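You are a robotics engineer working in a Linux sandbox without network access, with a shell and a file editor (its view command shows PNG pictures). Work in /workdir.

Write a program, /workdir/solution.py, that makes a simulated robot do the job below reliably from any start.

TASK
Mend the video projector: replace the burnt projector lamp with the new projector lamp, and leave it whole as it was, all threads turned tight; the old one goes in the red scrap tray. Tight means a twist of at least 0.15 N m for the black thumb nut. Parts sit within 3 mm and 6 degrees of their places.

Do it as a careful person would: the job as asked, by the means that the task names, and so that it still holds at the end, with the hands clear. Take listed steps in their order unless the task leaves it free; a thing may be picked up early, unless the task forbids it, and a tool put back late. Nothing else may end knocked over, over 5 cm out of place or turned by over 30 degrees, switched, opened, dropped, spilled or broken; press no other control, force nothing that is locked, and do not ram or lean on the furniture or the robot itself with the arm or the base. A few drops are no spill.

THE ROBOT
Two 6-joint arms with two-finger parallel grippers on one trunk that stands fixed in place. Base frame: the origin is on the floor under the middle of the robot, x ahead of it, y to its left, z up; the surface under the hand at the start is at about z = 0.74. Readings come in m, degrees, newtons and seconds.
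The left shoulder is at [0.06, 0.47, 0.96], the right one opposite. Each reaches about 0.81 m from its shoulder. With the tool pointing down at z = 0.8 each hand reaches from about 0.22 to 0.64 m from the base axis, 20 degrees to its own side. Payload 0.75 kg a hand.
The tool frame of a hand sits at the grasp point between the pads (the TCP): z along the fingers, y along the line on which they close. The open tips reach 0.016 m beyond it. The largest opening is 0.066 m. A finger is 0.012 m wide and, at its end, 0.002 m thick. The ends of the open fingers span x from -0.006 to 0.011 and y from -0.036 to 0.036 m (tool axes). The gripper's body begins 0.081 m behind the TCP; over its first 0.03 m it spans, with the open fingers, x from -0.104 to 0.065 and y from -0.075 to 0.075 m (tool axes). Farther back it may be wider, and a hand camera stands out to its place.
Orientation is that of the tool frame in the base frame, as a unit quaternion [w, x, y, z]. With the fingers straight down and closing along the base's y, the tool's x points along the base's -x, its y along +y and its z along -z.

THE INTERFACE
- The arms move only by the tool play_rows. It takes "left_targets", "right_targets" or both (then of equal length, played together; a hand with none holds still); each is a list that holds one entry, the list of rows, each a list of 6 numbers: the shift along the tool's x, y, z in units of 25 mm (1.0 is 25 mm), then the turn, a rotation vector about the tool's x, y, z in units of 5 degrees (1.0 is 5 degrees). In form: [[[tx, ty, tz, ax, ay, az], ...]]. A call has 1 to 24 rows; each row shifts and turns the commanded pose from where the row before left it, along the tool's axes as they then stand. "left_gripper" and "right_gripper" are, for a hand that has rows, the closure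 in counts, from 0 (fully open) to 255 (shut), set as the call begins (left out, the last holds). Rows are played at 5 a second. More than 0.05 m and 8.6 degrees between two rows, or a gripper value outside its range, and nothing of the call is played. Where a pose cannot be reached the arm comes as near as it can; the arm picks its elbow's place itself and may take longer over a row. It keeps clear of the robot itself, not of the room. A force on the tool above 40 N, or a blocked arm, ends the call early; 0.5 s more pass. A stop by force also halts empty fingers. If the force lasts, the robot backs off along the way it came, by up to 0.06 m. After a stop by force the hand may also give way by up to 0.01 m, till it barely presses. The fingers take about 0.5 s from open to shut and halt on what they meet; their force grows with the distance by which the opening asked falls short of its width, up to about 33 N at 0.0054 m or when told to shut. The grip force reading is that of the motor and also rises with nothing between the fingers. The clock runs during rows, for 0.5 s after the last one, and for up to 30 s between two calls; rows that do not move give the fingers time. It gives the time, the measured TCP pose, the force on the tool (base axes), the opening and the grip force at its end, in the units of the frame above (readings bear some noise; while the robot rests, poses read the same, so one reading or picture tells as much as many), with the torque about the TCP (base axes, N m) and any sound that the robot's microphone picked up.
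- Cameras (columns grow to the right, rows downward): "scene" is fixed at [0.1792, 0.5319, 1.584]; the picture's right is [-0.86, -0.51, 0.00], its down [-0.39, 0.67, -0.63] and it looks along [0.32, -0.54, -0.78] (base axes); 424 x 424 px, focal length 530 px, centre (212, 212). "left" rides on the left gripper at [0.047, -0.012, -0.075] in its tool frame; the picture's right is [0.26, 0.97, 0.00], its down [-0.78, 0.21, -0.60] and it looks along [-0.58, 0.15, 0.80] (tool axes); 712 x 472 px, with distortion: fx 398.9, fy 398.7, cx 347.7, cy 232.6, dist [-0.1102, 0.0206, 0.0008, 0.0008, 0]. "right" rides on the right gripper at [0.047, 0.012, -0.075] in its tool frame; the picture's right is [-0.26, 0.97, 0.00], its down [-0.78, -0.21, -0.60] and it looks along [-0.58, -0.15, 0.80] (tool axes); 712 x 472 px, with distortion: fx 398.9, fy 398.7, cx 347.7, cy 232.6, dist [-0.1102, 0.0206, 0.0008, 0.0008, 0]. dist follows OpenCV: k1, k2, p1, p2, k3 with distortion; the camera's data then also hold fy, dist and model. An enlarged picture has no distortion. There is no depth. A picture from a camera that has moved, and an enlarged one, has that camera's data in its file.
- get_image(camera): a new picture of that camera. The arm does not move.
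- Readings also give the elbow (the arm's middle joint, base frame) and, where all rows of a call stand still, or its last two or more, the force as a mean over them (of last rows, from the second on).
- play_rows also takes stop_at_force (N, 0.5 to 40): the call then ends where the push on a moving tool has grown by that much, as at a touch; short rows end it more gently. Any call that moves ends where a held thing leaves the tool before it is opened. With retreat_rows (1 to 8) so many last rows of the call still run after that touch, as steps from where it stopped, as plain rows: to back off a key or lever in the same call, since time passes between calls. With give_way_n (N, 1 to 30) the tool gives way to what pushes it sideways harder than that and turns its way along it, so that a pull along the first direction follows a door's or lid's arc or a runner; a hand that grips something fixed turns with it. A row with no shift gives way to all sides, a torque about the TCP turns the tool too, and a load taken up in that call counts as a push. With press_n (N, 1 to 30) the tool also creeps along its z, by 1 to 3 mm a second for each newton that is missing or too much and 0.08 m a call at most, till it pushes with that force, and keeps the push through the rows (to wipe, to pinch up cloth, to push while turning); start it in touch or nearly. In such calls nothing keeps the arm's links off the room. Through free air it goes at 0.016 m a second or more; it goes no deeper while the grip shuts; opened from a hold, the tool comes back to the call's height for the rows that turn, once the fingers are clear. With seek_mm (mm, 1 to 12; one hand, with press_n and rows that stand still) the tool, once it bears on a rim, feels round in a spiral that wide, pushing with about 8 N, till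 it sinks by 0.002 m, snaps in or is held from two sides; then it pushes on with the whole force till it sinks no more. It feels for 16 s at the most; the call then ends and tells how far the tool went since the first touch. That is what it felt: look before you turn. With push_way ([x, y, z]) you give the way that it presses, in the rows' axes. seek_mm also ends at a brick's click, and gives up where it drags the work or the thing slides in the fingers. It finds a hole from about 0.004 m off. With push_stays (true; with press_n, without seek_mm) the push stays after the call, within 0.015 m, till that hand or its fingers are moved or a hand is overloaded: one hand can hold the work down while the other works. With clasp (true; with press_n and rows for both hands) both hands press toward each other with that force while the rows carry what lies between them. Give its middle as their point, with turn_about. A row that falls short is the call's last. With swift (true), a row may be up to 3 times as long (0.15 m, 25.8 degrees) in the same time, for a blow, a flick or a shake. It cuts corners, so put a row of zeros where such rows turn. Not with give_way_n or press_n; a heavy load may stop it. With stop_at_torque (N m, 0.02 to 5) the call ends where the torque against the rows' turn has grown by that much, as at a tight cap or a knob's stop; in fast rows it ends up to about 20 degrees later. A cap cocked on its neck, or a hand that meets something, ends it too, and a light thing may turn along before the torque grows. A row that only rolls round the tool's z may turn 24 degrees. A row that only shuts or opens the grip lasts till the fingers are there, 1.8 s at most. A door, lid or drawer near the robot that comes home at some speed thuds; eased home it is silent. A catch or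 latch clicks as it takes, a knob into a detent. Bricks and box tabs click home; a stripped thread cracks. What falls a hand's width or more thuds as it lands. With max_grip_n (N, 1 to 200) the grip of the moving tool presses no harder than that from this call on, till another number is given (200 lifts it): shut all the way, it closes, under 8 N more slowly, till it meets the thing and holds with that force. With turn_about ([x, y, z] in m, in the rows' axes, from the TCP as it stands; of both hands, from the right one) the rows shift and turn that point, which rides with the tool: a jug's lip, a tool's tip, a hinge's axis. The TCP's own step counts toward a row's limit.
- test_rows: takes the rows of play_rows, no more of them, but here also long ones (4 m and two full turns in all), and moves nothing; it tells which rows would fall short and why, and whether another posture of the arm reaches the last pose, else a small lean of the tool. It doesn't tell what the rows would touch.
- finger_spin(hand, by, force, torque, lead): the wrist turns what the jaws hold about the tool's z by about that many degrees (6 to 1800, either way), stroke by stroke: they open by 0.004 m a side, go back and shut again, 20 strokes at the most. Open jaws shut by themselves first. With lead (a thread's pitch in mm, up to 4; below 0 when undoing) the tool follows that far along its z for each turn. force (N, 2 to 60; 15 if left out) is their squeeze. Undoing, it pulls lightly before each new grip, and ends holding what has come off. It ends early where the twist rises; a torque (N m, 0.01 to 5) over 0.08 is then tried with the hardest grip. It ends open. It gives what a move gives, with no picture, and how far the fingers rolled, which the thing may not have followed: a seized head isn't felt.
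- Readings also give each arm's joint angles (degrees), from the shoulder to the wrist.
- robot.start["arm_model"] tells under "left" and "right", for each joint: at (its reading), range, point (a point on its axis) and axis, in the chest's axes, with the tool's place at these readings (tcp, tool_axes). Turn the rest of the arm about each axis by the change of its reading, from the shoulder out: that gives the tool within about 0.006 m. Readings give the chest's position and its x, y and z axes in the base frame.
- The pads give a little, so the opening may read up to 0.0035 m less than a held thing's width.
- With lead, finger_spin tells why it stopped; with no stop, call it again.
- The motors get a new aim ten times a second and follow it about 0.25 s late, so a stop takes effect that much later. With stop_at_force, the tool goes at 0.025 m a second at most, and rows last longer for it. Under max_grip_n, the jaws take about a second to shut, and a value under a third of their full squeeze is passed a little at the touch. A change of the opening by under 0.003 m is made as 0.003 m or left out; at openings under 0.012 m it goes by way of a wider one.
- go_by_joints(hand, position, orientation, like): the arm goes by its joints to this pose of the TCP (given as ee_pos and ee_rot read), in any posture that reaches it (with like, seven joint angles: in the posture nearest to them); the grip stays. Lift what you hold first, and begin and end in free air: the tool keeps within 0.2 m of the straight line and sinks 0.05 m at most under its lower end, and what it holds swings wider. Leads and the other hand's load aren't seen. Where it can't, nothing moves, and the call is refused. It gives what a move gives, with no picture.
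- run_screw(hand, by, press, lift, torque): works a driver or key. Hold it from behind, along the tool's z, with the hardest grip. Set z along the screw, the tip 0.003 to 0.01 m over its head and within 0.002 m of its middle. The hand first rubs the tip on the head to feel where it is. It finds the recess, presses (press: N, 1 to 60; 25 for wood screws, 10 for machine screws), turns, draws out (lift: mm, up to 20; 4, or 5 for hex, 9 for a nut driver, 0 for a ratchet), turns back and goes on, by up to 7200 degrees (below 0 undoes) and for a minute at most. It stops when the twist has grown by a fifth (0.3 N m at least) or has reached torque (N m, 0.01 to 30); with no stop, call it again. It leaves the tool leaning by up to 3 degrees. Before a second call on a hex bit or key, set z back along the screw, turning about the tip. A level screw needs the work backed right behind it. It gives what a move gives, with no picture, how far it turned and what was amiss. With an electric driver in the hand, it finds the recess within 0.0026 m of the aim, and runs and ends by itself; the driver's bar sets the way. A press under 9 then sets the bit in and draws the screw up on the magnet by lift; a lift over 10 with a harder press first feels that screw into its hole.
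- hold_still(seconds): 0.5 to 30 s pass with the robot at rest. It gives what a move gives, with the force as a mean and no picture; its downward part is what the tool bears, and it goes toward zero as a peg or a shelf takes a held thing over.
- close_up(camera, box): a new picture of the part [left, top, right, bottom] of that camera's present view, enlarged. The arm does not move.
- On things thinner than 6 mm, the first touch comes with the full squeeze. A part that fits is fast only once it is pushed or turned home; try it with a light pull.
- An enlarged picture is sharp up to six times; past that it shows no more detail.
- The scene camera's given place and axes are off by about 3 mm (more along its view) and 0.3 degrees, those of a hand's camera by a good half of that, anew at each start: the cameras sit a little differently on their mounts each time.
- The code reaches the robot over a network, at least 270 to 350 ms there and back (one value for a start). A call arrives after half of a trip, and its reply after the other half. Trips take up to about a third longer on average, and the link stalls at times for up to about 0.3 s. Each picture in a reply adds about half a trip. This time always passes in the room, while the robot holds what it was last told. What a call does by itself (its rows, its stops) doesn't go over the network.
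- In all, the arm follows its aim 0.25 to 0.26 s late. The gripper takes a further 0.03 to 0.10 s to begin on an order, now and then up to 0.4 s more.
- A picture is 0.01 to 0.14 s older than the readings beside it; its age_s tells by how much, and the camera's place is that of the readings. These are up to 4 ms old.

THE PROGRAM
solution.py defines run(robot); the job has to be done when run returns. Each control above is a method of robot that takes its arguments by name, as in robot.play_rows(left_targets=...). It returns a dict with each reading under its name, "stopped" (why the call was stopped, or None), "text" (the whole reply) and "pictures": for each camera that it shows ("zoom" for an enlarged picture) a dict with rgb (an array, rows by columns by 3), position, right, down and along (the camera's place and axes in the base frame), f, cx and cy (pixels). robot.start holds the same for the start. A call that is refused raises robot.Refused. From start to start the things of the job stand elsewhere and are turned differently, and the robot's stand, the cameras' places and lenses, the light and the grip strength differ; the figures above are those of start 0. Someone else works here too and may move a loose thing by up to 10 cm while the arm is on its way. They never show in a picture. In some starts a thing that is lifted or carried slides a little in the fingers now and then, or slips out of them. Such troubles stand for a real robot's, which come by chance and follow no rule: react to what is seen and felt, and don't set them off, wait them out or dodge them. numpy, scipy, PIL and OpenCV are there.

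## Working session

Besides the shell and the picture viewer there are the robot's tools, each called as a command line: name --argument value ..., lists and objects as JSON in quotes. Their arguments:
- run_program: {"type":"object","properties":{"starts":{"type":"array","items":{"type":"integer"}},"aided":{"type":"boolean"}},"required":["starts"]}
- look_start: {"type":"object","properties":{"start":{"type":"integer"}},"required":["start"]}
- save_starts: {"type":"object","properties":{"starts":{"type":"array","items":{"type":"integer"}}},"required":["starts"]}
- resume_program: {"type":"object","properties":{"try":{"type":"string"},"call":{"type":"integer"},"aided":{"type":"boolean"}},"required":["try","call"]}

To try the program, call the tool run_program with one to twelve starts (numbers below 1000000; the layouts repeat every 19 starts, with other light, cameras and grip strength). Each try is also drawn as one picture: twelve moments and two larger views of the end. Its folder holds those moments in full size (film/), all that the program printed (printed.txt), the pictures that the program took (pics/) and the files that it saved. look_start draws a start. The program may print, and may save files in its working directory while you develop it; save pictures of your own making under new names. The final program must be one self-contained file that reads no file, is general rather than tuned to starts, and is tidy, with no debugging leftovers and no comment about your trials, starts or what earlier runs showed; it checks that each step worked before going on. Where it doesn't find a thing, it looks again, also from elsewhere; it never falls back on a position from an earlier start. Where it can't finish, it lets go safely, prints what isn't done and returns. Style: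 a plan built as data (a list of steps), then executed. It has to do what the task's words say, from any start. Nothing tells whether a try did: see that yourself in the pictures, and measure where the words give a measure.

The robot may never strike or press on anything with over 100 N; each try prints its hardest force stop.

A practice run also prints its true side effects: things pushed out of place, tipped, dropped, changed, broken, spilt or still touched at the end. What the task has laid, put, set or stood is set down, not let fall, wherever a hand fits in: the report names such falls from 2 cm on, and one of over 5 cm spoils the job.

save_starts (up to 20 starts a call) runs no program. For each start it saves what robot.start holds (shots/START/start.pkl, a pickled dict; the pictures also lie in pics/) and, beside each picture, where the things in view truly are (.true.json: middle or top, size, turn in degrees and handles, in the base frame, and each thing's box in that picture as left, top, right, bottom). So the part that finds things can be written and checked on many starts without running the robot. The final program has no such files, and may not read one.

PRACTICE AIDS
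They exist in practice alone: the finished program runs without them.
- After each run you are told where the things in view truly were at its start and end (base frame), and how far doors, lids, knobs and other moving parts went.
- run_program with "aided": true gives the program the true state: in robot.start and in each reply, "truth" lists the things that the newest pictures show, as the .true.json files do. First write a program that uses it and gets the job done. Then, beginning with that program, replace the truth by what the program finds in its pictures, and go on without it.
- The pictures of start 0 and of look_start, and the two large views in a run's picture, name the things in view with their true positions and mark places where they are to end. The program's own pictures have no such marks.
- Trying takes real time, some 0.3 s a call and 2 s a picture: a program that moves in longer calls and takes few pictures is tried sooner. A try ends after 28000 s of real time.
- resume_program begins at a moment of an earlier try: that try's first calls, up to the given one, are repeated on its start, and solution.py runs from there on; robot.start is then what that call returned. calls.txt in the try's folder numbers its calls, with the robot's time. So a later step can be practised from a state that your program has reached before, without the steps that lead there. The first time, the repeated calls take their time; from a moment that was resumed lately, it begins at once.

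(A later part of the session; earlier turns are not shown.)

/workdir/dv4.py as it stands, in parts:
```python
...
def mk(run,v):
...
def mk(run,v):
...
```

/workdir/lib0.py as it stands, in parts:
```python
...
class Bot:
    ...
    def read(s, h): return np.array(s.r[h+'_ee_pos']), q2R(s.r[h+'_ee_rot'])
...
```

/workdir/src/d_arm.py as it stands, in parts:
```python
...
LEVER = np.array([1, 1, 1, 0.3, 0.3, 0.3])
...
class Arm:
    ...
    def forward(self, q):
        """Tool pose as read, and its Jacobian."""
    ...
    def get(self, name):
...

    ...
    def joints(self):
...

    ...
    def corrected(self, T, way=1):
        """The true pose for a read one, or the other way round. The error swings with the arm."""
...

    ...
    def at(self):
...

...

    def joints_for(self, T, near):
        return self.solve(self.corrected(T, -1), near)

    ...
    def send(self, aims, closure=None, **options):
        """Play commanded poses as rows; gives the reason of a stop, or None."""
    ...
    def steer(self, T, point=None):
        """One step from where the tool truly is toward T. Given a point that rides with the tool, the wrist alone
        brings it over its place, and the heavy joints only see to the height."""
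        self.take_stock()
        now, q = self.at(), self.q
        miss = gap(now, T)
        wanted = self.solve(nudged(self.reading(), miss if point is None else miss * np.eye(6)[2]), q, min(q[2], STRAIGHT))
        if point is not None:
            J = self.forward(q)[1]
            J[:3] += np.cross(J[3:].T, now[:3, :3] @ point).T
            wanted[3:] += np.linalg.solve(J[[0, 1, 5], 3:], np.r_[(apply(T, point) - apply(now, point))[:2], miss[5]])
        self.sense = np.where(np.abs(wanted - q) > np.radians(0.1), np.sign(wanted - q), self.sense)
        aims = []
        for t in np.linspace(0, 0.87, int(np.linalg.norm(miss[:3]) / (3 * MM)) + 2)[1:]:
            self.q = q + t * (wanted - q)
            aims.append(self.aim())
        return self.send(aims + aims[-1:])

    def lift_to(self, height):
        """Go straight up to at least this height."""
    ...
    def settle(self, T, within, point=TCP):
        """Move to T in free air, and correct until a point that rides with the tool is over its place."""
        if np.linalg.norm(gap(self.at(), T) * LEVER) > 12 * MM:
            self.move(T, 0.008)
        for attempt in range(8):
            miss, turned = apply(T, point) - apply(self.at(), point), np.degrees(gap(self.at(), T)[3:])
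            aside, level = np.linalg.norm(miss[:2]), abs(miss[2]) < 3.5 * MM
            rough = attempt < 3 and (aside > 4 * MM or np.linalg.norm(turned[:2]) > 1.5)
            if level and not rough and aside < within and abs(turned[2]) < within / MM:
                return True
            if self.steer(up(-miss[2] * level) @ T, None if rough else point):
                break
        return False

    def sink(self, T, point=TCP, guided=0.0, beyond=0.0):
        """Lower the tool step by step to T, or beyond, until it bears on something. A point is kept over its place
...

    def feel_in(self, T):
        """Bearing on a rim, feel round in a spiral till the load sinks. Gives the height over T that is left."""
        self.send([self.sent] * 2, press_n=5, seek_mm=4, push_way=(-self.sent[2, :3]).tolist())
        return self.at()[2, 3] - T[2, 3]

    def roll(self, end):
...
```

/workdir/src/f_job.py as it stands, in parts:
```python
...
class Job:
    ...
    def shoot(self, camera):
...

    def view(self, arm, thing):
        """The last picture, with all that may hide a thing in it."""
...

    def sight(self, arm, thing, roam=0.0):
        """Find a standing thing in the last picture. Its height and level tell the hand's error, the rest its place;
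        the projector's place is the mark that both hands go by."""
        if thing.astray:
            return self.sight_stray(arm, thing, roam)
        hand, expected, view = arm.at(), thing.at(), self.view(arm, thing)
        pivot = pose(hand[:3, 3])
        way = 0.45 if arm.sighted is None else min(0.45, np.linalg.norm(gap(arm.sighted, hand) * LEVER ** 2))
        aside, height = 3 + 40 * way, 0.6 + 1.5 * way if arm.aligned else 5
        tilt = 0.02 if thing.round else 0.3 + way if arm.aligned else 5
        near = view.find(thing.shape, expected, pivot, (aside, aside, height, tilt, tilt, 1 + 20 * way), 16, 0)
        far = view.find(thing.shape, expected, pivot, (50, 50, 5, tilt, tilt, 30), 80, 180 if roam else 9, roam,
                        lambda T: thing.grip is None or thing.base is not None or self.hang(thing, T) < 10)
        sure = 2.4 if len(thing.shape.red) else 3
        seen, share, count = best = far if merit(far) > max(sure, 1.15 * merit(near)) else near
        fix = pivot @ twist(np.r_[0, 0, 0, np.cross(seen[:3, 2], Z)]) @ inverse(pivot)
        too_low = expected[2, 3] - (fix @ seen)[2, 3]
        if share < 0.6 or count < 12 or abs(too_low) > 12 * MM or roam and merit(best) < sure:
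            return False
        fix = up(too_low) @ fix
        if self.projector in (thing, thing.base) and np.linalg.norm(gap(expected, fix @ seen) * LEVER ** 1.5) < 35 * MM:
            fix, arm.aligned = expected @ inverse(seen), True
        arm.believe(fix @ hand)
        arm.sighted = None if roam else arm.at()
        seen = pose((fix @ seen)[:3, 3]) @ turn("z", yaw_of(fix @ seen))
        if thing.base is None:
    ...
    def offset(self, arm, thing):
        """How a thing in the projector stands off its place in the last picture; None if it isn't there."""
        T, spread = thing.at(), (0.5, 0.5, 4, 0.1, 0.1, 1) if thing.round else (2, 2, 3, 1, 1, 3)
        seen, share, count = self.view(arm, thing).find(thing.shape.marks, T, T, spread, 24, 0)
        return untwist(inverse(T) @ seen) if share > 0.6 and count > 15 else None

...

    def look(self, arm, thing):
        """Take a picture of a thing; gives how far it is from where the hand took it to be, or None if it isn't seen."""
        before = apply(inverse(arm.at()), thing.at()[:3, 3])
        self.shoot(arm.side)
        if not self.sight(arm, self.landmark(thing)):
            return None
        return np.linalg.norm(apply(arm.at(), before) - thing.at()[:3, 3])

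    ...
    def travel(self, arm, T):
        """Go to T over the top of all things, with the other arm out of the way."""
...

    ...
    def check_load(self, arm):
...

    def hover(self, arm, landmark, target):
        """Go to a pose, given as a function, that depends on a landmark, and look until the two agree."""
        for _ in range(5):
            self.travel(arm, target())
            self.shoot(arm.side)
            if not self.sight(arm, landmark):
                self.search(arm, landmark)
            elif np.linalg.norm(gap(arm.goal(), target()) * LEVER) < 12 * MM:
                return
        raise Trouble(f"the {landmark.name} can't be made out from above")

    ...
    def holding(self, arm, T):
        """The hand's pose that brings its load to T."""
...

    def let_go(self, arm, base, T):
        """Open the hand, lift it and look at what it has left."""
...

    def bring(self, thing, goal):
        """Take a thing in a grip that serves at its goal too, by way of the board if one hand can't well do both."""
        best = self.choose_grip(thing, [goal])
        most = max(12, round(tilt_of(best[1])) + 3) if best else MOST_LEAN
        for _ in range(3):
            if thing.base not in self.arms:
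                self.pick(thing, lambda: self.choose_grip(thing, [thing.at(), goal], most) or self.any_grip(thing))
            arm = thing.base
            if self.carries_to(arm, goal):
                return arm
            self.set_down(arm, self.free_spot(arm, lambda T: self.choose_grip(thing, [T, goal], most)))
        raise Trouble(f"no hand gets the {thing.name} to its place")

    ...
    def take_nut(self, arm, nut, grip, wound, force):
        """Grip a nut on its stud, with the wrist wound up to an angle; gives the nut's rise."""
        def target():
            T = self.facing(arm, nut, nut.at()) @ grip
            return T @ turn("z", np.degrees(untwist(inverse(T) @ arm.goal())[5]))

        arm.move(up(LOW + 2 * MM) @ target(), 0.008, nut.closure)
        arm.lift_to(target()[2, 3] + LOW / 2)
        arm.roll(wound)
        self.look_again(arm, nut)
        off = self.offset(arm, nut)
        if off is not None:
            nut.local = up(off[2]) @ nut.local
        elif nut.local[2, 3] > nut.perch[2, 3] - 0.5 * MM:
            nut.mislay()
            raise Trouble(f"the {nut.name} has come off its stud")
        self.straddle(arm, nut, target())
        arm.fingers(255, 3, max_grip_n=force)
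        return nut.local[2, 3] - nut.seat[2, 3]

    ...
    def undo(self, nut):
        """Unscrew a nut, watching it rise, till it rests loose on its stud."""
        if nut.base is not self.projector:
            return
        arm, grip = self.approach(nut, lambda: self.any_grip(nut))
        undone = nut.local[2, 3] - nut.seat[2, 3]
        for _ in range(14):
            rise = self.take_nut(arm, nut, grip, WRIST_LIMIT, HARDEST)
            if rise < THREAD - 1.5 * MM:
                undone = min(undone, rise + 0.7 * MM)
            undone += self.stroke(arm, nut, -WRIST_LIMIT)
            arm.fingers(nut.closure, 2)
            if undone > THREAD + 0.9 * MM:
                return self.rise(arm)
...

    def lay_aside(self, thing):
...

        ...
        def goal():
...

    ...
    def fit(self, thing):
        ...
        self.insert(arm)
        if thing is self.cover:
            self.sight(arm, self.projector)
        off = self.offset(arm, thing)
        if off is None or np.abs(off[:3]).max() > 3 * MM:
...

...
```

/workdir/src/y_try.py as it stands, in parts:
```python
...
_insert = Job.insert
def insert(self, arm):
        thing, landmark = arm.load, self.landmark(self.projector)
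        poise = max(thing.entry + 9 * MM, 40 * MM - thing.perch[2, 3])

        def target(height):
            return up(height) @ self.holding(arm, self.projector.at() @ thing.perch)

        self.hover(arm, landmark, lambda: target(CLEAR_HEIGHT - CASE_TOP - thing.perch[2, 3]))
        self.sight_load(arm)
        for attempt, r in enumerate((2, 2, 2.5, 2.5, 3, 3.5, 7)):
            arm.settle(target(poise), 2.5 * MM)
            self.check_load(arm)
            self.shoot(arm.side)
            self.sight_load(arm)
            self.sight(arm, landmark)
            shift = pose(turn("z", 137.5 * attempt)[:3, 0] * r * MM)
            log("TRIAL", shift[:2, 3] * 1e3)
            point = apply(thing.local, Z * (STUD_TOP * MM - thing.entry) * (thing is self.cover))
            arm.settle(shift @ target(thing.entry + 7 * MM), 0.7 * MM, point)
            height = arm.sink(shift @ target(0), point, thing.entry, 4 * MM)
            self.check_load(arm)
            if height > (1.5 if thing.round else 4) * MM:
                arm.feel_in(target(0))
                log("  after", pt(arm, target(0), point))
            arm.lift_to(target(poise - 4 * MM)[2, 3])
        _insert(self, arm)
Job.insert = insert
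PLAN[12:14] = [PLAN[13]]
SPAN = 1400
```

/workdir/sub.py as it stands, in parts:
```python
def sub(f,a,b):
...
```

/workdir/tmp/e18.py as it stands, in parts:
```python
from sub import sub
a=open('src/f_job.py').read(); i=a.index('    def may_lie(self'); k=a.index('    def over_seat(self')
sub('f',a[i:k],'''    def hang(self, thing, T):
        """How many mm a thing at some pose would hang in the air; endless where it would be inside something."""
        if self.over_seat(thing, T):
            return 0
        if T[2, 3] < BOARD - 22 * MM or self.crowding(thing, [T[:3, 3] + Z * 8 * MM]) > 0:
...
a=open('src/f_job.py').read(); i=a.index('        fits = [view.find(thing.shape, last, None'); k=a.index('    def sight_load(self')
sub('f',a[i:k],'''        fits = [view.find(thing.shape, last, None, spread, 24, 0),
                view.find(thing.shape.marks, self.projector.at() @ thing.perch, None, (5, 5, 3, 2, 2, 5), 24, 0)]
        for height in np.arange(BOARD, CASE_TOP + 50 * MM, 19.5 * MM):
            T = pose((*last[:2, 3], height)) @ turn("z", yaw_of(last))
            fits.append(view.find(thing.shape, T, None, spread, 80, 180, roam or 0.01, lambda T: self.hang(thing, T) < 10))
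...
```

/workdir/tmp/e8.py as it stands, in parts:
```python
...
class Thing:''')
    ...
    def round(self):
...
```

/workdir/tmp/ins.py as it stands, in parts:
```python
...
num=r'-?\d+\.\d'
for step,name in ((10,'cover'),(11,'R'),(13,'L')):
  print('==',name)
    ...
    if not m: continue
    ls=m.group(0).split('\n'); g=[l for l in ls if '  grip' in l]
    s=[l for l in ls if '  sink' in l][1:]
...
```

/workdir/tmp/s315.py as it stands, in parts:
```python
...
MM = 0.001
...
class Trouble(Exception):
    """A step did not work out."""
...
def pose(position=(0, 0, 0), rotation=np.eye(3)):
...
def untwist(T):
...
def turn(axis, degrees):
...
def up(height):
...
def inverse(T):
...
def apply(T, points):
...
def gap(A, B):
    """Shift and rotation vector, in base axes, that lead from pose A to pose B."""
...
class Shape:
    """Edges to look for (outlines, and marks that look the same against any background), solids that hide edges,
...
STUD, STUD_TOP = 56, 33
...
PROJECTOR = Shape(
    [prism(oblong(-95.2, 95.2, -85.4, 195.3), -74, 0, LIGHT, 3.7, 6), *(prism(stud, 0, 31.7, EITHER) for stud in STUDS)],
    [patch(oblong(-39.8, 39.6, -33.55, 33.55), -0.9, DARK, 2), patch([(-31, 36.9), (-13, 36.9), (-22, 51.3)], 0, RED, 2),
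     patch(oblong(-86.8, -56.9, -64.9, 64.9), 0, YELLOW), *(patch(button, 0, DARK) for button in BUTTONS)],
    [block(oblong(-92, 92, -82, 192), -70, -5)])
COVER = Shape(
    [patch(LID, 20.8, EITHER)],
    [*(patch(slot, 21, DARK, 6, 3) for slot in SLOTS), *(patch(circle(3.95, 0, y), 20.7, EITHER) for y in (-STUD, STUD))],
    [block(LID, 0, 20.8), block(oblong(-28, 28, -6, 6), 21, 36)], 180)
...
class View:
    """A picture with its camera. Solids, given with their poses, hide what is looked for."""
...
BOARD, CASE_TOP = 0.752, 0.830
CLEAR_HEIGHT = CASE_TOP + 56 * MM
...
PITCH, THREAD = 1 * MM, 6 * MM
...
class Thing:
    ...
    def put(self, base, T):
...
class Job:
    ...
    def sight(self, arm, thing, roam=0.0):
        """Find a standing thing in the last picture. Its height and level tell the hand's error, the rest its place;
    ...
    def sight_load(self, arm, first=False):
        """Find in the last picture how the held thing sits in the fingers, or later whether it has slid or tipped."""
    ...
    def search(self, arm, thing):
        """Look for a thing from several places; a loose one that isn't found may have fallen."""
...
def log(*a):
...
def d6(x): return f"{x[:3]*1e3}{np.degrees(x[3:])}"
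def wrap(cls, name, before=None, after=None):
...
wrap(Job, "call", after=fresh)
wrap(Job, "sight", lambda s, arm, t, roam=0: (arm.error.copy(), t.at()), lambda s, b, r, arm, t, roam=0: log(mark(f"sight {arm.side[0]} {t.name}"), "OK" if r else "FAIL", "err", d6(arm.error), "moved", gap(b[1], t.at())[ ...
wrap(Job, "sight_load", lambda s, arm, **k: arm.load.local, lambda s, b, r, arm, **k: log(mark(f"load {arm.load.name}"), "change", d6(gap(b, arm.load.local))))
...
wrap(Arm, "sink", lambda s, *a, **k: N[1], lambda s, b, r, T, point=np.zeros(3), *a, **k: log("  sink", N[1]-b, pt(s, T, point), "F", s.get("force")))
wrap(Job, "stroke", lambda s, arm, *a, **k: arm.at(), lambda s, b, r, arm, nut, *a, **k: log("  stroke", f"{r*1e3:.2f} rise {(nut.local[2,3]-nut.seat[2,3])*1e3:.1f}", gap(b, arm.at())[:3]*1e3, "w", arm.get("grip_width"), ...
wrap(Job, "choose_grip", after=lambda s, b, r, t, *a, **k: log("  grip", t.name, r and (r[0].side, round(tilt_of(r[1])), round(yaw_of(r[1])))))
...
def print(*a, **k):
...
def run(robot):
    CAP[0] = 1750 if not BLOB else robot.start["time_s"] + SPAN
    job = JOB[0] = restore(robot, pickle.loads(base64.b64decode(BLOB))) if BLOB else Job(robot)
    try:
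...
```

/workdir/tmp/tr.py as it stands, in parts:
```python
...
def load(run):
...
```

```bash
cd /workdir; sed -i "s/g=\[l for l in ls if '  grip' in l\]/g=[l for l in ls if '  grip' in l and '(' in l]/; s/((10,'cover'),(11/((11/" tmp/ins.py; python3 tmp/ins.py | cut -c1-150
```

```text
== R
210 L 1 'right', 0, 0     (-0.5,1.2,0.5) (0.8,1.0,-0.7)   0.81/63 [0.4 0.7 0.5
212 L 3 'right', 0, 0     (0.0,-0.1,0.4) (1.3,-0.5,2.2) (2.2,0.5,2.4) (-0.4,0.1,-4.5) ..6   0.06/5 None
215 L 6 'right', 0, 0     (0.3,-0.6,0.2) (-0.7,-0.5,-0.4)   1.00/78 [-0.5 -0.3 -1.0
216 L 7 'right', 0, 0     (-1.4,-1.1,-0.8) (-0.6,0.2,-0.4)   0.99/77 [-0.6  0.3 -1.3
227 L18 'right', 0, 0     (0.3,-1.0,-0.3) (0.3,-0.3,-0.5)   1.00/78 [ 0.2 -0.1 -0.1
300 L15 'right', 0, 0     (0.5,0.1,-1.5)   0.97/76 [ 0.5 -0.2 -0.6
301 L16 'right', 0, 0     (-0.4,0.7,0.3)   0.94/73 [-0.4  0.8 -0.7
302 L17 'right', 0, 0     (1.5,0.4,3.4) (0.4,0.2,-0.7)   0.96/75 [ 0.2  0.2 -0.5
303 L18 'right', 0, 0     (0.6,0.5,-0.3)   1.00/78 [ 0.3  0.6 -0.1
304 L 0 'right', 0, 0     (0.8,1.0,-0.4)   0.90/70 [0.5 0.7 0.6
305 L 1 'right', 0, 0     (-0.1,1.0,-0.4)   0.90/70 [-0.1  0.9  0.0
306 L 2 'right', 0, 0     (0.2,-0.4,-0.2)   1.00/78 [ 0.3 -0.7 -0.6
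307 L 3 'right', 0, 0     (-0.6,-1.0,0.3)   1.00/78 [-0.5 -0.9 -1.0
308 L 4 'right', 0, 0     (-0.7,-0.9,-0.1)   0.97/76 [-0.5 -0.3 -1.3
309 L 5 'left', 12, 0     (0.2,-0.1,5.2) (-0.4,-0.1,3.1) (0.4,-0.6,8.4) (-1.2,0.1,5.0) ..15   0.83/65 [-0.4  0.7 -1.8
310 L 6 'right', 0, 0     (-0.1,0.7,-0.1)   0.97/76 [-0.1  0.9 -0.4
311 L 7 'right', 0, 0     (0.2,-0.3,0.1)   1.00/78 [-0.2 -0.2 -0.6
315 L11 'right', 3, 0     (-0.7,0.2,0.6)   0.92/72 [-0.8  0.7 -0.7
316 L12 'right', 3, 0     (0.3,0.8,-0.4)   0.92/72 [ 0.2  0.8 -0.0
319 L15 'right', 0, 0     (1.0,-0.8,-0.6)   1.00/78 [ 0.7 -0.9 -0.6
320 L16 'right', 0, 0     (-0.9,-0.4,-0.4)   0.95/74 [-0.7  0.0 -1.1
322 L18 'right', 0, 0     (0.1,0.7,0.5)   0.94/73 [0.1 0.7 0.1
328 L 5 'left', 12, 0     (2.6,-3.1,5.5) (-0.9,0.8,0.3)   0.81/63 [-0.6  0.6 -1.8
== L
210 L 1                     
215 L 6                     
216 L 7                     
227 L18                     
300 L15 'left', 12, 45    (-1.1,-0.6,-0.3)   0.97/76 [-0.3 -0.3 -0.9
301 L16 'right', 9, 0     (0.2,1.3,4.8) (-1.0,0.6,0.4)   1.00/78 [-0.8  0.8 -0.4
302 L17 'left', 6, 0      (-0.4,0.5,-0.3)   0.82/64 [-0.4  0.0 -1.4
303 L18 'right', 15, 0    (-1.7,0.7,0.7)   0.97/76 [-0.9  0.9 -0.7
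304 L 0 'left', 6, 0      (0.7,0.7,1.4)   0.83/65 [ 0.3  0.9 -0.3
305 L 1 'left', 6, 0      (0.2,1.6,-0.2)   0.90/70 [ 0.5  0.9 -0.6
306 L 2 'left', 6, 0      (0.4,-0.1,0.2)   0.78/61 [ 0.3 -0.5  0.4
307 L 3 'right', 9, 0     (0.6,0.3,5.3) (-0.4,-1.0,0.2)   1.00/78 [-0.0 -1.0 -0.7
308 L 4 'left', 6, 0      (1.0,0.2,-0.2)   0.78/61 [ 0.3 -0.2  0.0
309 L 5 'left', 0, 0      (-0.8,-1.0,-1.7)   0.90/70 [-0.7 -1.2 -2.1
310 L 6 'right', 6, 0     (0.8,0.7,-0.1)   0.92/72 [0.5 0.6 0.6
311 L 7 'right', 9, 0     (-0.6,-0.7,0.1)   1.00/78 [-0.0 -0.3 -0.7
315 L11 'left', 0, 0      (0.2,-0.9,-2.6)   0.92/72 [ 0.2  0.3 -2.2
316 L12 'left', 0, 0      (-0.2,0.6,-0.8)   0.96/75 [ 0.2  0.6 -1.2
319 L15 'left', 9, 0      (-1.0,-0.9,0.8)   0.85/66 [-0.9 -0.8 -0.5
320 L16 'right', 0, 0     (-0.5,-0.2,-0.7)   0.97/76 [-0.4  0.1 -1.4
322 L18 'right', 15, 0    (0.6,0.9,6.7) (1.4,0.9,7.0) (1.2,0.8,6.9) (1.7,1.2,6.8) ..23  
328 L 5 'left', 0, 0      (-0.9,-1.0,-1.1)   0.88/69 [-0.6 -1.0 -1.5
```

```bash
cd /workdir; python3 -c "
import cv2,numpy as np
r='runs/028_start315'
ims=[cv2.imread(f'{r}/v{v:03d}.jpg') for v in (92,96,110,113)]
cv2.imwrite('tmp/a.png',np.vstack([np.hstack(ims[:2]),np.hstack(ims[2:])]))"
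```

```text
(no output)
```

View /workdir/tmp/a.png

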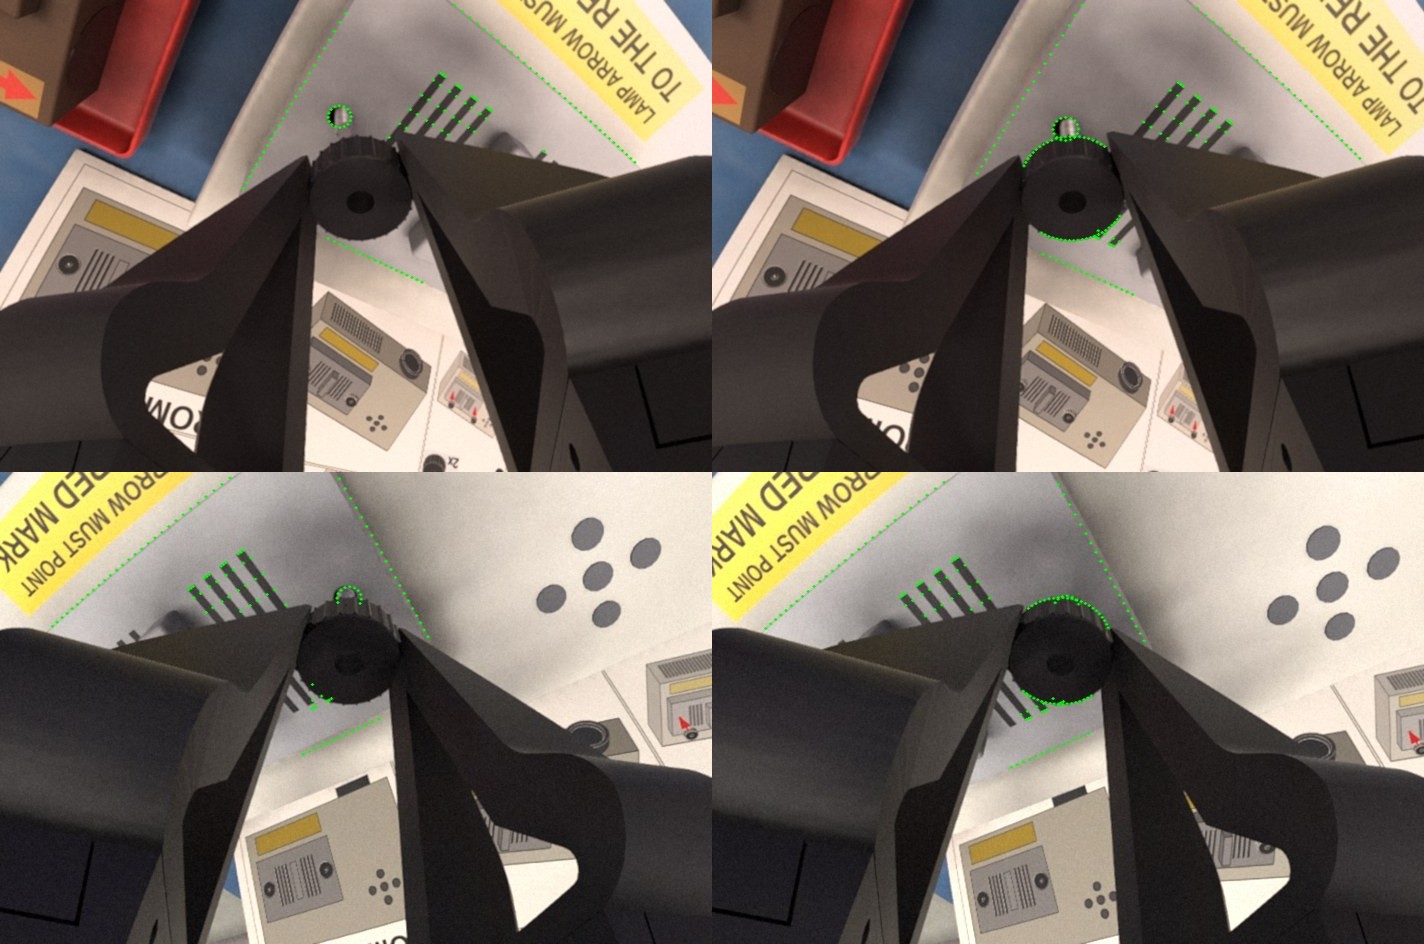

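```bash
cd /workdir; cat > tmp/lm.py <<'EOF'
exec(open('dv4.py').read())
import re
WHOLE=Shape([PROJECTOR.edges, COVER.edges], solids=COVER.solids)
res={}
for r in sorted(glob.glob('runs/02[456]_start*')):
  for step in (11,13):
    try: L=open(r+'/log.txt').read()
    except: continue
    m=re.search(rf'===== {step} .*?(?======|\Z)',L,re.S)
    if not m: continue
    ls=m.group(0).split('\n')
    if not any('stands' in l and 'None' not in l for l in ls): continue
    k=max(i for i,l in enumerate(ls) if '  sink' in l); t=float(ls[k].split()[0])
    v=[int(l.split()[1][1:]) for l in ls[:k] if ' sight ' in l][-1]
    tr=[]; f=open(r+'/trace.pkl','rb')
    while True:
        try: tr.append(pickle.load(f))
        except EOFError: break
    e=min(tr,key=lambda e:abs(e['t']-t))
    out=f"{r[-3:]} {step}"
    for name in ('cover','proj','whole'):
        j,a=mk(r,v)
        q=a.joints(); 
        j.sight_load(a)
        fits=[]; of=View.find
        def ff(s,*x,**k): fits.append(of(s,*x,**k)); return fits[-1]
        View.find=ff
        if name=='whole': j.cover.shape=WHOLE
        for _ in range(2): ok=j.sight(a,j.projector if name=='proj' else j.cover)
        View.find=of
        T=a.corrected(a.forward(e['at'])[0])@a.load.local
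        d=(T[:3,3]-(j.projector.at()@a.load.perch)[:3,3])*1e3
        b=max(fits[-2:],key=merit)
        res.setdefault(name,[]).append(d)
        out+=f" | {'ok' if ok else 'NO'} {b[1]:.2f}/{b[2]:3d} {d[0]:4.1f} {d[1]:4.1f} {d[2]:4.1f}"
    print(out,flush=True)
for n,d in res.items(): d=np.array(d); print(n,d.mean(0),d.std(0),np.sqrt((d[:,:2]**2).sum(1).mean()))
EOF
python3 tmp/lm.py
```

```text
210 11 | ok 0.76/ 74  0.8  1.0 -0.7 | ok 0.83/ 39  0.1 -0.3 -0.8 | ok 0.66/101  1.1  0.9 -0.3
212 11 | ok 0.87/130  1.2 -0.1  1.4 | ok 0.87/ 41  2.7 -1.0  1.3 | ok 0.69/136  1.1 -0.1  1.5
215 11 | ok 0.90/116 -0.6 -0.4 -0.4 | ok 0.70/ 37  0.3 -0.1 -0.3 | ok 0.77/129 -0.5 -0.4 -0.7
216 11 | ok 0.64/ 75 -0.6  0.2 -0.4 | ok 0.87/ 39  0.4 -0.0 -0.5 | NO 0.55/ 89 -1.0  0.3 -0.4
227 11 | ok 0.91/123  0.4 -0.2 -0.5 | ok 0.82/ 32  0.1 -0.6 -0.7 | ok 0.86/150  0.2 -0.3 -0.4
300 11 | ok 0.75/ 82  0.5  0.1 -1.5 | ok 0.84/ 52 -0.1 -0.1 -1.1 | ok 0.79/134  0.4 -0.2 -1.1
300 13 | ok 0.91/147 -1.2 -0.6 -0.3 | ok 0.95/ 76  0.1 -0.2 -0.2 | ok 0.92/218 -0.5 -0.7  0.0
301 11 | ok 0.89/109 -0.4  0.7  0.3 | ok 0.84/ 38  0.2 -0.5  0.1 | ok 0.77/127 -0.7  0.7 -0.1
301 13 | ok 0.94/156 -1.0  0.6  0.4 | NO 0.52/ 17 -1.1  0.5  0.1 | ok 0.89/175 -0.9  0.7  0.2
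302 11 | ok 0.77/ 80  0.4  0.1 -0.7 | ok 0.84/ 58  0.1 -0.6 -0.5 | ok 0.75/130 -0.0 -0.3 -0.0
302 13 | ok 0.84/ 96 -0.4  0.5 -0.4 | ok 0.89/130  0.3  0.3 -0.1 | ok 0.85/224 -0.2  0.0 -0.3
303 11 | ok 0.68/ 80  0.6  0.5 -0.4 | ok 0.85/ 40  0.3 -0.6 -0.3 | ok 0.69/113  0.4  0.4 -0.0
303 13 | ok 0.96/164 -1.8  0.7  0.8 | ok 0.67/ 22 -1.7  1.8  0.2 | ok 0.88/178 -1.8  0.7  0.7
304 11 | ok 0.78/ 78  0.8  1.0 -0.4 | ok 0.88/ 51 -0.0 -0.6 -0.6 | ok 0.67/111  0.7  0.9 -0.2
304 13 | ok 0.84/ 92  0.6  0.7  1.5 | ok 0.91/135  0.1 -0.1  1.9 | ok 0.85/223  0.7  0.8  1.7
305 11 | ok 0.70/ 71 -0.1  1.0 -0.5 | ok 0.83/ 44 -0.1 -0.2 -0.3 | ok 0.65/102 -0.0  1.0 -0.2
305 13 | ok 0.84/ 92  0.2  1.5 -0.3 | ok 0.90/126 -0.1  0.5 -0.1 | ok 0.88/219  0.4  1.5 -0.5
306 11 | ok 0.72/ 80  0.2 -0.5 -0.2 | ok 0.82/ 53 -0.0 -0.3 -0.0 | ok 0.74/131  0.4 -0.6 -0.1
306 13 | ok 0.84/101  0.4 -0.1  0.2 | ok 0.90/125 -0.2  0.4  0.1 | ok 0.81/211  0.1  0.2  0.7
307 11 | ok 0.84/ 98 -0.6 -1.0  0.3 | ok 0.91/ 41  0.4 -0.1 -0.2 | ok 0.86/139 -0.2 -0.3 -1.0
307 13 | ok 0.98/185 -0.4 -1.0  0.3 | NO 0.59/ 19 -0.3 -1.1  0.0 | ok 0.92/201 -0.3 -1.1  0.3
308 11 | ok 0.76/ 75 -0.7 -0.9 -0.2 | ok 0.82/ 42  0.3 -0.8 -0.1 | ok 0.76/115 -0.5 -0.7 -0.7
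308 13 | ok 0.92/102  0.9  0.1 -0.3 | ok 0.92/133  0.4  0.6  0.0 | ok 0.86/218  0.2  0.2  0.2
309 11 | ok 0.97/159 -3.1  2.4  2.8 | ok 0.82/ 45 -2.5  1.6  2.5 | ok 0.87/167 -3.3  2.4  2.9
309 13 | ok 0.86/ 90 -1.0 -1.1 -2.0 | ok 0.87/113  0.0  0.8 -1.0 | ok 0.78/185 -1.3 -1.0 -0.9
310 11 | ok 0.88/108 -0.1  0.8 -0.1 | ok 0.86/ 36  0.5 -0.3 -0.2 | ok 0.80/134  0.1  0.8 -0.1
310 13 | ok 0.93/173  0.8  0.7 -0.1 | NO 0.54/ 15  0.5  0.8 -0.1 | ok 0.88/185  0.9  0.7 -0.1
311 11 | ok 0.89/119  0.1 -0.4  0.2 | ok 0.88/ 36  0.6 -0.2 -0.1 | ok 0.87/157  0.1 -0.2 -0.2
311 13 | ok 0.95/178 -0.6 -0.7  0.1 | NO 0.57/ 20 -0.5 -0.5  0.0 | ok 0.89/196 -0.6 -0.7  0.0
315 11 | ok 0.71/ 86 -0.7  0.2  0.6 | ok 0.87/ 73  0.1 -0.9  0.8 | ok 0.74/150 -0.7  0.3  1.0
315 13 | ok 0.74/ 78  0.2 -0.9 -3.0 | ok 0.91/127  0.2  0.4 -0.4 | ok 0.81/197 -0.1  0.7 -0.5
316 11 | ok 0.70/ 73  0.3  0.7 -0.3 | ok 0.88/ 71 -0.1 -0.7 -0.3 | ok 0.77/143  0.2  0.7  0.8
316 13 | ok 0.79/ 91 -0.2  0.5 -1.0 | ok 0.86/119 -0.0 -0.1 -1.0 | ok 0.83/213 -0.0  0.4 -1.4
319 11 | ok 0.72/ 82  1.0 -0.8 -0.6 | ok 0.83/ 50  0.0 -0.3 -0.5 | ok 0.68/120  0.7 -0.7 -0.9
319 13 | ok 0.83/ 95 -1.1 -0.9  0.9 | ok 0.90/130 -0.1 -0.2  0.4 | ok 0.84/221 -0.7 -1.3  0.9
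320 11 | ok 0.90/108 -0.9 -0.3 -0.4 | ok 0.77/ 34  0.3 -0.6 -0.4 | ok 0.75/120 -0.9 -0.3 -0.7
320 13 | ok 0.93/163 -0.5 -0.2 -0.6 | NO 0.42/  8 -0.4 -0.0 -0.7 | ok 0.85/166 -0.6 -0.2 -0.7
322 11 | ok 0.78/ 94  0.2  0.7  0.5 | ok 0.84/ 37  0.1 -0.5  0.4 | ok 0.72/120  0.2  0.7  0.6
328 11 | ok 0.96/152 -1.0  0.8  0.4 | ok 0.82/ 45 -0.1 -0.3 -0.2 | ok 0.88/168 -1.0  0.8  0.5
328 13 | ok 0.80/ 83 -0.9 -1.1 -1.1 | ok 0.90/116  0.0  0.0 -0.6 | ok 0.74/170 -1.1 -1.3 -0.2
cover [-0.21  0.11 -0.14] [0.85 0.79 0.93] 1.183090157043709
proj [ 0.03 -0.11 -0.09] [0.72 0.62 0.69] 0.9512790312246778
whole [-0.23  0.14  0.01] [0.82 0.78 0.81] 1.1681019546315512
```

```bash
cd /workdir; cp -r src tmp/src_e23; rm src/y_try.py; cat > tmp/e24.py <<'EOF'
from sub import sub
sub('f', '''    def sight(self, arm, thing, roam=0.0):''', '''    def sight(self, arm, thing, roam=0.0, least=12):''')
sub('f', '''share < 0.6 or count < 12 or''', '''share < 0.6 or count < least or''')
sub('f', '''        """How a thing in the projector stands off its place in the last picture; None if it isn't there."""''',
         '''        """How a thing in the projector stands off its perch in the last picture; None if it isn't there."""''')
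sub('f', '''        return untwist(inverse(T) @ seen) if share > 0.6 and count > 15 else None''',
         '''        return gap(self.projector.at() @ thing.perch, seen) if share > 0.6 and count > 15 else None''')
sub('f', '''    def look(self, arm, thing):''', '''    def locate(self, arm, thing):
        """Find a thing in the last picture by its landmark. The cover has play on the studs: where the case shows well too,
        the hand goes by that, and the cover's own place is noted."""
        landmark = self.landmark(thing)
        found = self.sight(arm, landmark)
        if landmark.base is not self.projector or not self.sight(arm, self.projector, least=30):
            return found
        T = self.cover.at()
        seen, share, _ = self.view(arm, self.cover).fit(COVER.marks, T, T, T, (1, 1, 0.001, 0.001, 0.001, 1))
        if share > 0.6:
            self.cover.put(self.projector, seen)
        return True

    def look(self, arm, thing):''')
sub('f', '''        if not self.sight(arm, self.landmark(thing)):
            return None''', '''        if not self.locate(arm, thing):
            return None''')
sub('f', '''    def hover(self, arm, landmark, target):
        """Go to a pose, given as a function, that depends on a landmark, and look until the two agree."""
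        for _ in range(5):
            self.travel(arm, target())
            self.shoot(arm.side)
            if not self.sight(arm, landmark):
                self.search(arm, landmark)
            elif np.linalg.norm(gap(arm.goal(), target()) * LEVER) < 12 * MM:
                return
        raise Trouble(f"the {landmark.name} can't be made out from above")''', '''    def hover(self, arm, thing, target):
        """Go to a pose, given as a function, that depends on a thing's place, and look until the two agree."""
        for _ in range(5):
            self.travel(arm, target())
            if self.look(arm, thing) is None:
                self.search(arm, self.landmark(thing))
            elif np.linalg.norm(gap(arm.goal(), target()) * LEVER) < 12 * MM:
                return
        raise Trouble(f"the {thing.name} can't be made out from above")''')
s=open('src/f_job.py').read()
a=s.index('    def insert(self, arm):'); b=s.index('    def bring(self')
s=s[:a]+'''    def insert(self, arm):
        """Lower the load into its place in the projector. Where it catches, try again round about, allowing for the
        hand's drift, and feel for the way in. What won't go in is laid aside, to be gripped anew."""
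        thing, drift = arm.load, np.zeros(3)
        poise = max(thing.entry + 9 * MM, 40 * MM - thing.perch[2, 3])

        def target(height):
            return up(height) @ self.holding(arm, self.projector.at() @ thing.perch)

        self.hover(arm, self.projector, lambda: target(CLEAR_HEIGHT - CASE_TOP - thing.perch[2, 3]))
        self.sight_load(arm)
        for attempt in range(10):
            arm.settle(target(poise), 2.5 * MM)
            self.check_load(arm)
            self.shoot(arm.side)
            self.sight_load(arm)
            self.locate(arm, self.projector)
            shift = pose(turn("z", 137.5 * attempt)[:3, 0] * 0.9 * MM * np.sqrt(max(attempt - 1, 0)) - drift)
            point = apply(thing.local, Z * (STUD_TOP * MM - thing.entry) * (thing is self.cover))
            snug = ((1.5 if thing.round else 4) + 0.15 * attempt) * MM
            arm.settle(shift @ target(thing.entry + 7 * MM), 0.7 * MM, point)
            height = arm.sink(shift @ target(0), point, thing.entry, 6 * MM)
            drift += 0.5 * (arm.past(shift @ target(height), point) - drift)
            self.check_load(arm)
            if attempt > 1 and height > snug:
                arm.feel_in()
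                self.check_load(arm)
            x, y, z = arm.past(target(0), point)
            if np.hypot(x, y) < 4.5 * MM and -4 * MM < z < snug:
                return self.let_go(arm, self.projector, self.projector.at() @ thing.perch)
            arm.lift_to(target(poise - 4 * MM)[2, 3])
        self.lay_aside(thing)
        raise Trouble(f"the {thing.name} doesn't go into its place")

'''+s[b:]
open('src/f_job.py','w').write(s)
sub('f', '''            nut.local = up(off[2]) @ nut.local''', '''            nut.local = up(off[2]) @ nut.perch''')
sub('f', '''            if rise < THREAD - 1.5 * MM:
                undone = min(undone, rise + 0.7 * MM)''', '''            if rise < THREAD / 2:
                undone = min(undone, rise + 0.7 * MM)''')
sub('f', '''        if thing is self.cover:
            self.sight(arm, self.projector)
        off =''', '''        off =''')
sub('d', '''    def feel_in(self, T):
        """Bearing on a rim, feel round in a spiral till the load sinks. Gives the height over T that is left."""
        self.send([self.sent] * 2, press_n=5, seek_mm=4, push_way=(-self.sent[2, :3]).tolist())
        return self.at()[2, 3] - T[2, 3]
''', '''    def feel_in(self):
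        """Bearing on a rim, feel round in a spiral till the load sinks."""
        self.send([self.sent] * 2, press_n=5, seek_mm=3, push_way=(-self.sent[2, :3]).tolist())
''')
sub('d', '''    def joints_for(self, T, near):''', '''    def past(self, T, point):
        """How far a point that rides with the tool is past the place that it has with the tool at T."""
        return apply(self.at(), point) - apply(T, point)

    def joints_for(self, T, near):''')
sub('d', '''miss, turned = apply(T, point) - apply(self.at(), point), np''', '''miss, turned = -self.past(T, point), np''')
sub('d', '''np.r_[(apply(T, point) - apply(now, point))[:2], miss[5]]''', '''np.r_[-self.past(T, point)[:2], miss[5]]''')
sub('z', '''lambda s, arm, t, roam=0: (arm.error.copy(), t.at()), lambda s, b, r, arm, t, roam=0: log(''', '''lambda s, arm, t, *a, **k: (arm.error.copy(), t.at()), lambda s, b, r, arm, t, *a, **k: log(''')
sub('z', '''wrap(Job, "stroke",''', '''wrap(Arm, "feel_in", lambda s: (s.at(), s.bot.state["time_s"]), lambda s, b, r: log("  SEEK", f"{s.bot.state['time_s']-b[1]:.0f}s", d6(gap(b[0], s.at())), "F", s.get("force")))
wrap(Job, "locate", after=lambda s, b, r, arm, t: s.cover.base is s.projector and s.landmark(t) is s.cover and log("  cover play", d6(untwist(s.cover.local))))
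wrap(Job, "stroke",''')
sub('z', 'CAP[0] = 1750', 'CAP[0] = 2700')
EOF
PYTHONPATH=. python3 tmp/e24.py
cat > tmp/lm2.py <<'EOF'
exec(open('dv4.py').read())
import re
res=[]
for r in sorted(glob.glob('runs/02[56]_start*')):
  try: L=open(r+'/log.txt').read()
  except: continue
  tr=[]
  if '===== 12' not in L: continue
  f=open(r+'/trace.pkl','rb')
  while True:
        try: tr.append(pickle.load(f))
        except EOFError: break
  play=np.eye(4)
  for step in (1,3,11,12,13,14):
    m=re.search(rf'===== {step} .*?(?======|\Z)',L,re.S)
    if not m: continue
    ls=m.group(0).split('\n'); nut='right nut' if step in (1,11,12) else 'left nut'
    if step==11: play=np.eye(4)
    if step in (1,3,12,14):
        old=[];new=[]
        for l in ls:
            if 'stands' in l and 'None' not in l:
                v=int(l.split()[1][1:]); j,a=mk(r,v); n=j.things[nut]
                j.sight(a,j.cover); o=j.offset(a,n); old.append(np.nan if o is None else o[2]*1e3+6)
                j,a=mk(r,v); n=j.things[nut]; j.cover.local=play; j.locate(a,n); play=j.cover.local; o=j.offset(a,n); new.append(np.nan if o is None else o[2]*1e3+6)
        print(r[-3:],step,a.side[0],'old',' '.join(f'{x:.1f}' for x in old[:10]),'| new',' '.join(f'{x:.1f}' for x in new[:10]),'| play',np.round(untwist(play)[[0,1,5]]*[1e3,1e3,57.3],1),flush=True)
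        continue
    if not any('stands' in l and 'None' not in l for l in ls): continue
    k=max(i for i,l in enumerate(ls) if '  sink' in l); t=float(ls[k].split()[0])
    vs=[int(l.split()[1][1:]) for l in ls[:k] if ' sight ' in l and 'cover' in l][-2:]
    e=min(tr,key=lambda e:abs(e['t']-t))
    for v in vs:
        j,a=mk(r,v); j.cover.local=play
        j.sight_load(a); ok=j.locate(a,j.projector); play=j.cover.local
    T=a.corrected(a.forward(e['at'])[0])@a.load.local
    d=(T[:3,3]-(j.projector.at()@a.load.perch)[:3,3])*1e3; res.append(d)
    print(r[-3:],step,a.side[0],'   residual',ok,np.round(d,1),flush=True)
d=np.array(res); print(d.mean(0),d.std(0),np.median(np.hypot(*d[:,:2].T)))
EOF
time python3 tmp/lm2.py > tmp/lm2.txt; grep -v old tmp/lm2.txt; grep old tmp/lm2.txt | head -n 40
```

```text
300 11 r    residual True [-0.10 -0.10 -1.20]
300 13 l    residual True [ 0.10 -0.20 -0.20]
301 11 r    residual True [ 0.30 -0.40  0.20]
301 13 r    residual True [ 0.20 -0.60  0.40]
302 11 r    residual True [-0.00 -0.60 -0.40]
302 13 l    residual True [ 0.40  0.50 -0.20]
303 11 r    residual True [ 0.30 -0.60 -0.40]
303 13 r    residual True [-1.20 -0.40  0.70]
304 11 r    residual True [ 0.00  0.70 -0.70]
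304 13 l    residual True [0.20 0.10 1.80]
305 11 r    residual True [-0.20 -0.20 -0.30]
305 13 l    residual True [-0.10  0.50 -0.10]
306 11 r    residual True [-0.10 -0.20  0.10]
306 13 l    residual True [-0.20  0.50  0.10]
307 11 r    residual True [ 0.50 -0.10  0.20]
307 13 r    residual True [ 0.20 -0.30  0.20]
308 11 r    residual True [ 0.20 -0.80 -0.40]
308 13 l    residual True [0.50 0.80 0.00]
309 11 l    residual True [-3.10  2.40  2.80]
309 13 l    residual True [-0.10  1.00 -1.40]
310 11 r    residual True [ 0.50 -0.20 -0.20]
310 13 r    residual True [ 0.20 -0.50 -0.10]
311 11 r    residual True [ 0.60 -0.20  0.00]
311 13 r    residual True [-0.50 -0.40  0.00]
315 11 r    residual True [ 0.00 -1.00  0.70]
315 13 l    residual True [ 0.30  0.60 -0.80]
316 11 r    residual True [-0.10 -0.70 -0.20]
316 13 l    residual True [-0.10 -0.20 -1.10]
319 11 r    residual True [ 0.10 -0.30 -0.60]
319 13 l    residual True [-0.00 -0.20  0.50]
320 11 r    residual True [ 0.40 -0.60 -0.40]
320 13 r    residual True [ 0.70 -0.50 -0.70]
322 11 r    residual True [ 0.10 -0.50  0.30]
328 11 l    residual True [-0.90  0.80  0.30]
328 13 l    residual True [ 0.10  0.30 -0.80]
[-0.03 -0.04 -0.06] [0.65 0.65 0.77] 0.5656228169913025
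300 1 r old -0.5 0.4 1.4 2.1 3.2 4.1 4.9 5.3 | new -0.7 0.3 1.2 1.8 3.0 3.8 4.7 5.0 | play [ 0.50 -0.10  0.00]
300 3 l old -0.5 0.3 1.2 2.0 2.7 3.9 4.7 5.1 | new -0.5 0.2 1.1 2.0 2.8 3.8 4.6 5.1 | play [ 0.00 -0.20 -0.10]
300 12 r old 5.1 4.3 3.4 2.6 1.8 1.0 0.2 | new 5.5 4.6 3.7 2.7 2.0 1.2 0.3 | play [ 0.30  0.10 -0.50]
300 14 l old 5.3 4.3 3.4 2.5 1.4 0.6 -0.4 -0.5 | new 5.3 4.4 3.0 2.4 1.4 0.5 -0.4 -1.0 | play [ 1.00  0.70 -0.30]
301 1 r old -0.3 0.7 1.6 2.5 3.3 4.2 4.9 5.3 | new -0.6 0.3 1.4 2.2 3.1 4.0 4.7 5.2 | play [ 0.50 -0.20  0.00]
301 3 r old -0.4 0.7 1.1 2.5 3.6 4.4 5.2 5.4 | new -0.6 0.4 1.0 2.2 3.7 nan nan nan | play [-0.10 -0.20 -0.00]
301 12 r old 5.8 4.8 3.9 3.0 2.2 1.2 0.2 | new 5.4 4.6 3.8 2.7 1.9 0.9 0.0 | play [ 0.90 -1.30 -0.20]
301 14 r old 5.5 4.7 3.7 2.9 2.1 1.1 0.3 | new 5.1 4.2 3.2 2.3 1.6 0.6 -0.4 | play [ 1.40 -0.70  0.10]
302 1 r old -0.4 0.5 1.5 2.3 3.2 4.0 5.1 5.3 | new -0.5 0.3 1.3 2.1 2.9 3.9 4.9 5.1 | play [ 0.50 -0.10  0.00]
302 3 l old -0.5 0.4 1.2 2.2 2.4 3.1 4.0 4.3 4.9 4.7 | new -0.6 0.4 1.1 1.9 2.8 3.7 4.5 5.0 5.6 5.1 | play [-0.60 -0.30  0.30]
302 12 r old 5.2 4.5 3.4 2.7 1.7 1.0 0.1 | new 5.5 4.6 3.6 2.7 1.9 1.1 0.2 | play [ 0.60 -0.50 -0.70]
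302 14 l old 5.4 4.8 3.9 3.1 2.0 1.0 0.3 | new 5.1 3.9 3.4 2.4 1.5 0.6 -0.5 | play [ 1.40  0.10 -0.50]
303 1 r old -0.4 0.6 1.4 2.3 3.2 3.9 5.0 5.5 | new -0.7 0.4 1.2 2.0 3.0 3.8 4.8 5.3 | play [ 0.50 -0.00  0.10]
303 3 r old -0.4 0.4 1.1 2.2 3.0 3.9 5.0 6.3 | new -0.5 0.4 1.2 2.0 2.8 3.6 4.8 5.9 | play [ 0.90 -1.40 -0.10]
303 12 r old 5.1 4.1 3.4 2.5 1.7 0.8 0.9 | new 5.4 4.4 3.5 2.6 1.7 1.0 0.1 | play [ 1.40 -1.20 -0.00]
303 14 r old 6.1 5.5 4.7 3.6 3.0 1.9 1.4 | new 4.7 3.8 3.0 2.3 1.4 0.3 -0.5 | play [ 1.20 -1.00  0.10]
304 1 r old -0.3 0.5 1.3 2.1 3.2 4.1 5.0 5.6 | new -0.5 0.2 1.0 1.9 2.9 3.9 4.7 5.3 | play [ 0.70 -0.20 -0.00]
304 3 l old -0.4 0.3 0.7 1.5 2.3 3.1 4.0 4.9 4.8 4.6 | new -0.5 0.3 1.1 2.0 3.0 3.6 4.8 5.5 5.5 5.3 | play [-0.10 -0.70  0.60]
304 12 r old 5.0 4.1 3.3 2.3 1.5 0.7 -0.3 | new 5.6 4.7 3.6 2.7 1.8 1.1 0.1 | play [-0.20 -1.30 -0.20]
304 14 l old 5.8 4.7 4.2 2.8 2.1 1.2 0.3 -0.5 | new 4.8 3.9 3.6 2.5 1.6 0.8 -0.3 -0.9 | play [ 0.50 -0.40  0.00]
305 1 r old -0.5 0.3 1.4 2.2 3.0 4.0 4.8 5.4 | new -0.6 0.3 1.3 2.1 3.0 3.9 4.7 5.5 | play [-0.00  0.10  0.10]
305 3 l old -0.2 0.6 1.3 2.3 2.9 4.0 4.6 5.5 | new -0.4 0.5 1.3 2.1 3.0 4.0 4.7 5.4 | play [ 0.10 -0.10 -0.00]
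305 12 r old 5.5 4.5 3.6 2.8 1.9 1.1 0.2 | new 5.6 4.7 3.8 2.8 2.1 1.2 0.3 | play [-0.00 -1.20  0.20]
305 14 l old 5.5 4.6 3.7 2.7 2.1 1.3 0.2 | new 5.0 3.8 3.0 2.0 1.4 0.2 -0.9 | play [ 1.10 -0.90  0.40]
306 1 r old -0.4 0.4 1.4 2.2 3.1 4.0 4.9 5.7 | new -0.6 0.3 1.3 1.9 2.9 3.8 4.7 5.5 | play [ 0.50 -0.10 -0.00]
306 3 l old -0.7 0.1 1.1 1.8 3.0 3.6 4.7 5.4 | new -0.7 0.1 1.1 1.9 2.9 3.7 4.8 5.5 | play [ 0.10 -0.10 -0.00]
306 12 r old 5.6 4.4 3.6 2.7 1.9 0.9 0.2 | new 5.7 4.6 3.7 2.8 1.9 1.0 0.2 | play [-0.10  0.50  0.10]
306 14 l old 4.7 3.3 2.8 1.7 0.4 0.3 -0.7 -1.0 | new 5.4 3.9 2.8 2.0 0.9 0.1 -0.2 -0.8 | play [-0.80  0.70  0.10]
307 1 r old -0.1 0.7 1.5 2.4 3.4 4.3 5.1 5.5 | new -0.4 0.6 1.4 2.2 3.2 4.2 nan 5.3 | play [ 0.40 -0.20  0.00]
307 3 r old -0.3 0.6 1.5 2.5 3.1 4.4 5.1 5.9 | new -0.5 0.3 1.4 2.3 nan nan 4.9 nan | play [0.10 0.10 0.00]
307 12 r old 6.0 5.1 4.3 3.2 2.5 1.5 0.5 | new 5.6 4.5 3.7 2.7 2.1 1.0 0.2 | play [0.80 0.80 0.30]
307 14 r old 5.6 4.7 3.8 3.0 2.2 1.5 0.4 | new 5.4 4.4 3.5 2.6 1.9 1.3 0.1 | play [0.60 1.00 0.40]
308 1 r old -0.5 0.6 1.4 2.1 3.1 4.1 4.8 5.3 | new -0.6 0.3 1.3 2.0 2.8 3.8 4.6 5.1 | play [ 0.40 -0.10  0.00]
308 3 l old -0.2 -0.2 0.5 1.6 2.5 3.1 4.3 4.5 4.8 | new -0.3 0.6 1.0 2.0 2.9 3.7 4.8 5.1 5.5 | play [-0.00 -0.70  0.90]
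308 12 r old 6.0 5.2 4.5 3.4 2.5 1.6 0.6 | new 5.5 4.7 3.7 2.8 2.0 1.0 0.1 | play [0.60 0.30 0.60]
308 14 l old 4.9 4.0 2.9 2.1 1.3 0.2 -0.5 | new 5.4 5.0 3.5 2.7 2.2 0.6 -0.3 | play [1.40 1.00 0.80]
309 1 l old -0.8 0.1 1.0 2.0 2.8 3.9 4.6 5.1 | new -0.7 0.1 1.0 2.1 3.1 4.2 4.5 5.3 | play [ 0.20 -0.50 -0.20]
309 3 l old -0.4 0.3 1.5 2.1 3.1 4.0 4.9 5.4 | new -0.5 0.2 1.4 2.0 3.0 3.9 4.8 5.4 | play [ 0.20 -0.00 -0.00]
309 12 l old 6.7 5.5 4.3 2.4 1.9 0.9 0.1 | new 4.7 3.8 3.5 1.9 1.2 0.2 -0.6 | play [ 1.20  0.50 -0.10]
309 14 l old 5.7 4.7 3.9 3.0 2.2 1.1 0.4 | new 5.4 4.6 3.7 2.6 1.8 0.8 0.1 | play [1.40 1.10 0.10]
real	8m43.131s
user	8m35.019s
sys	0m5.700s
```

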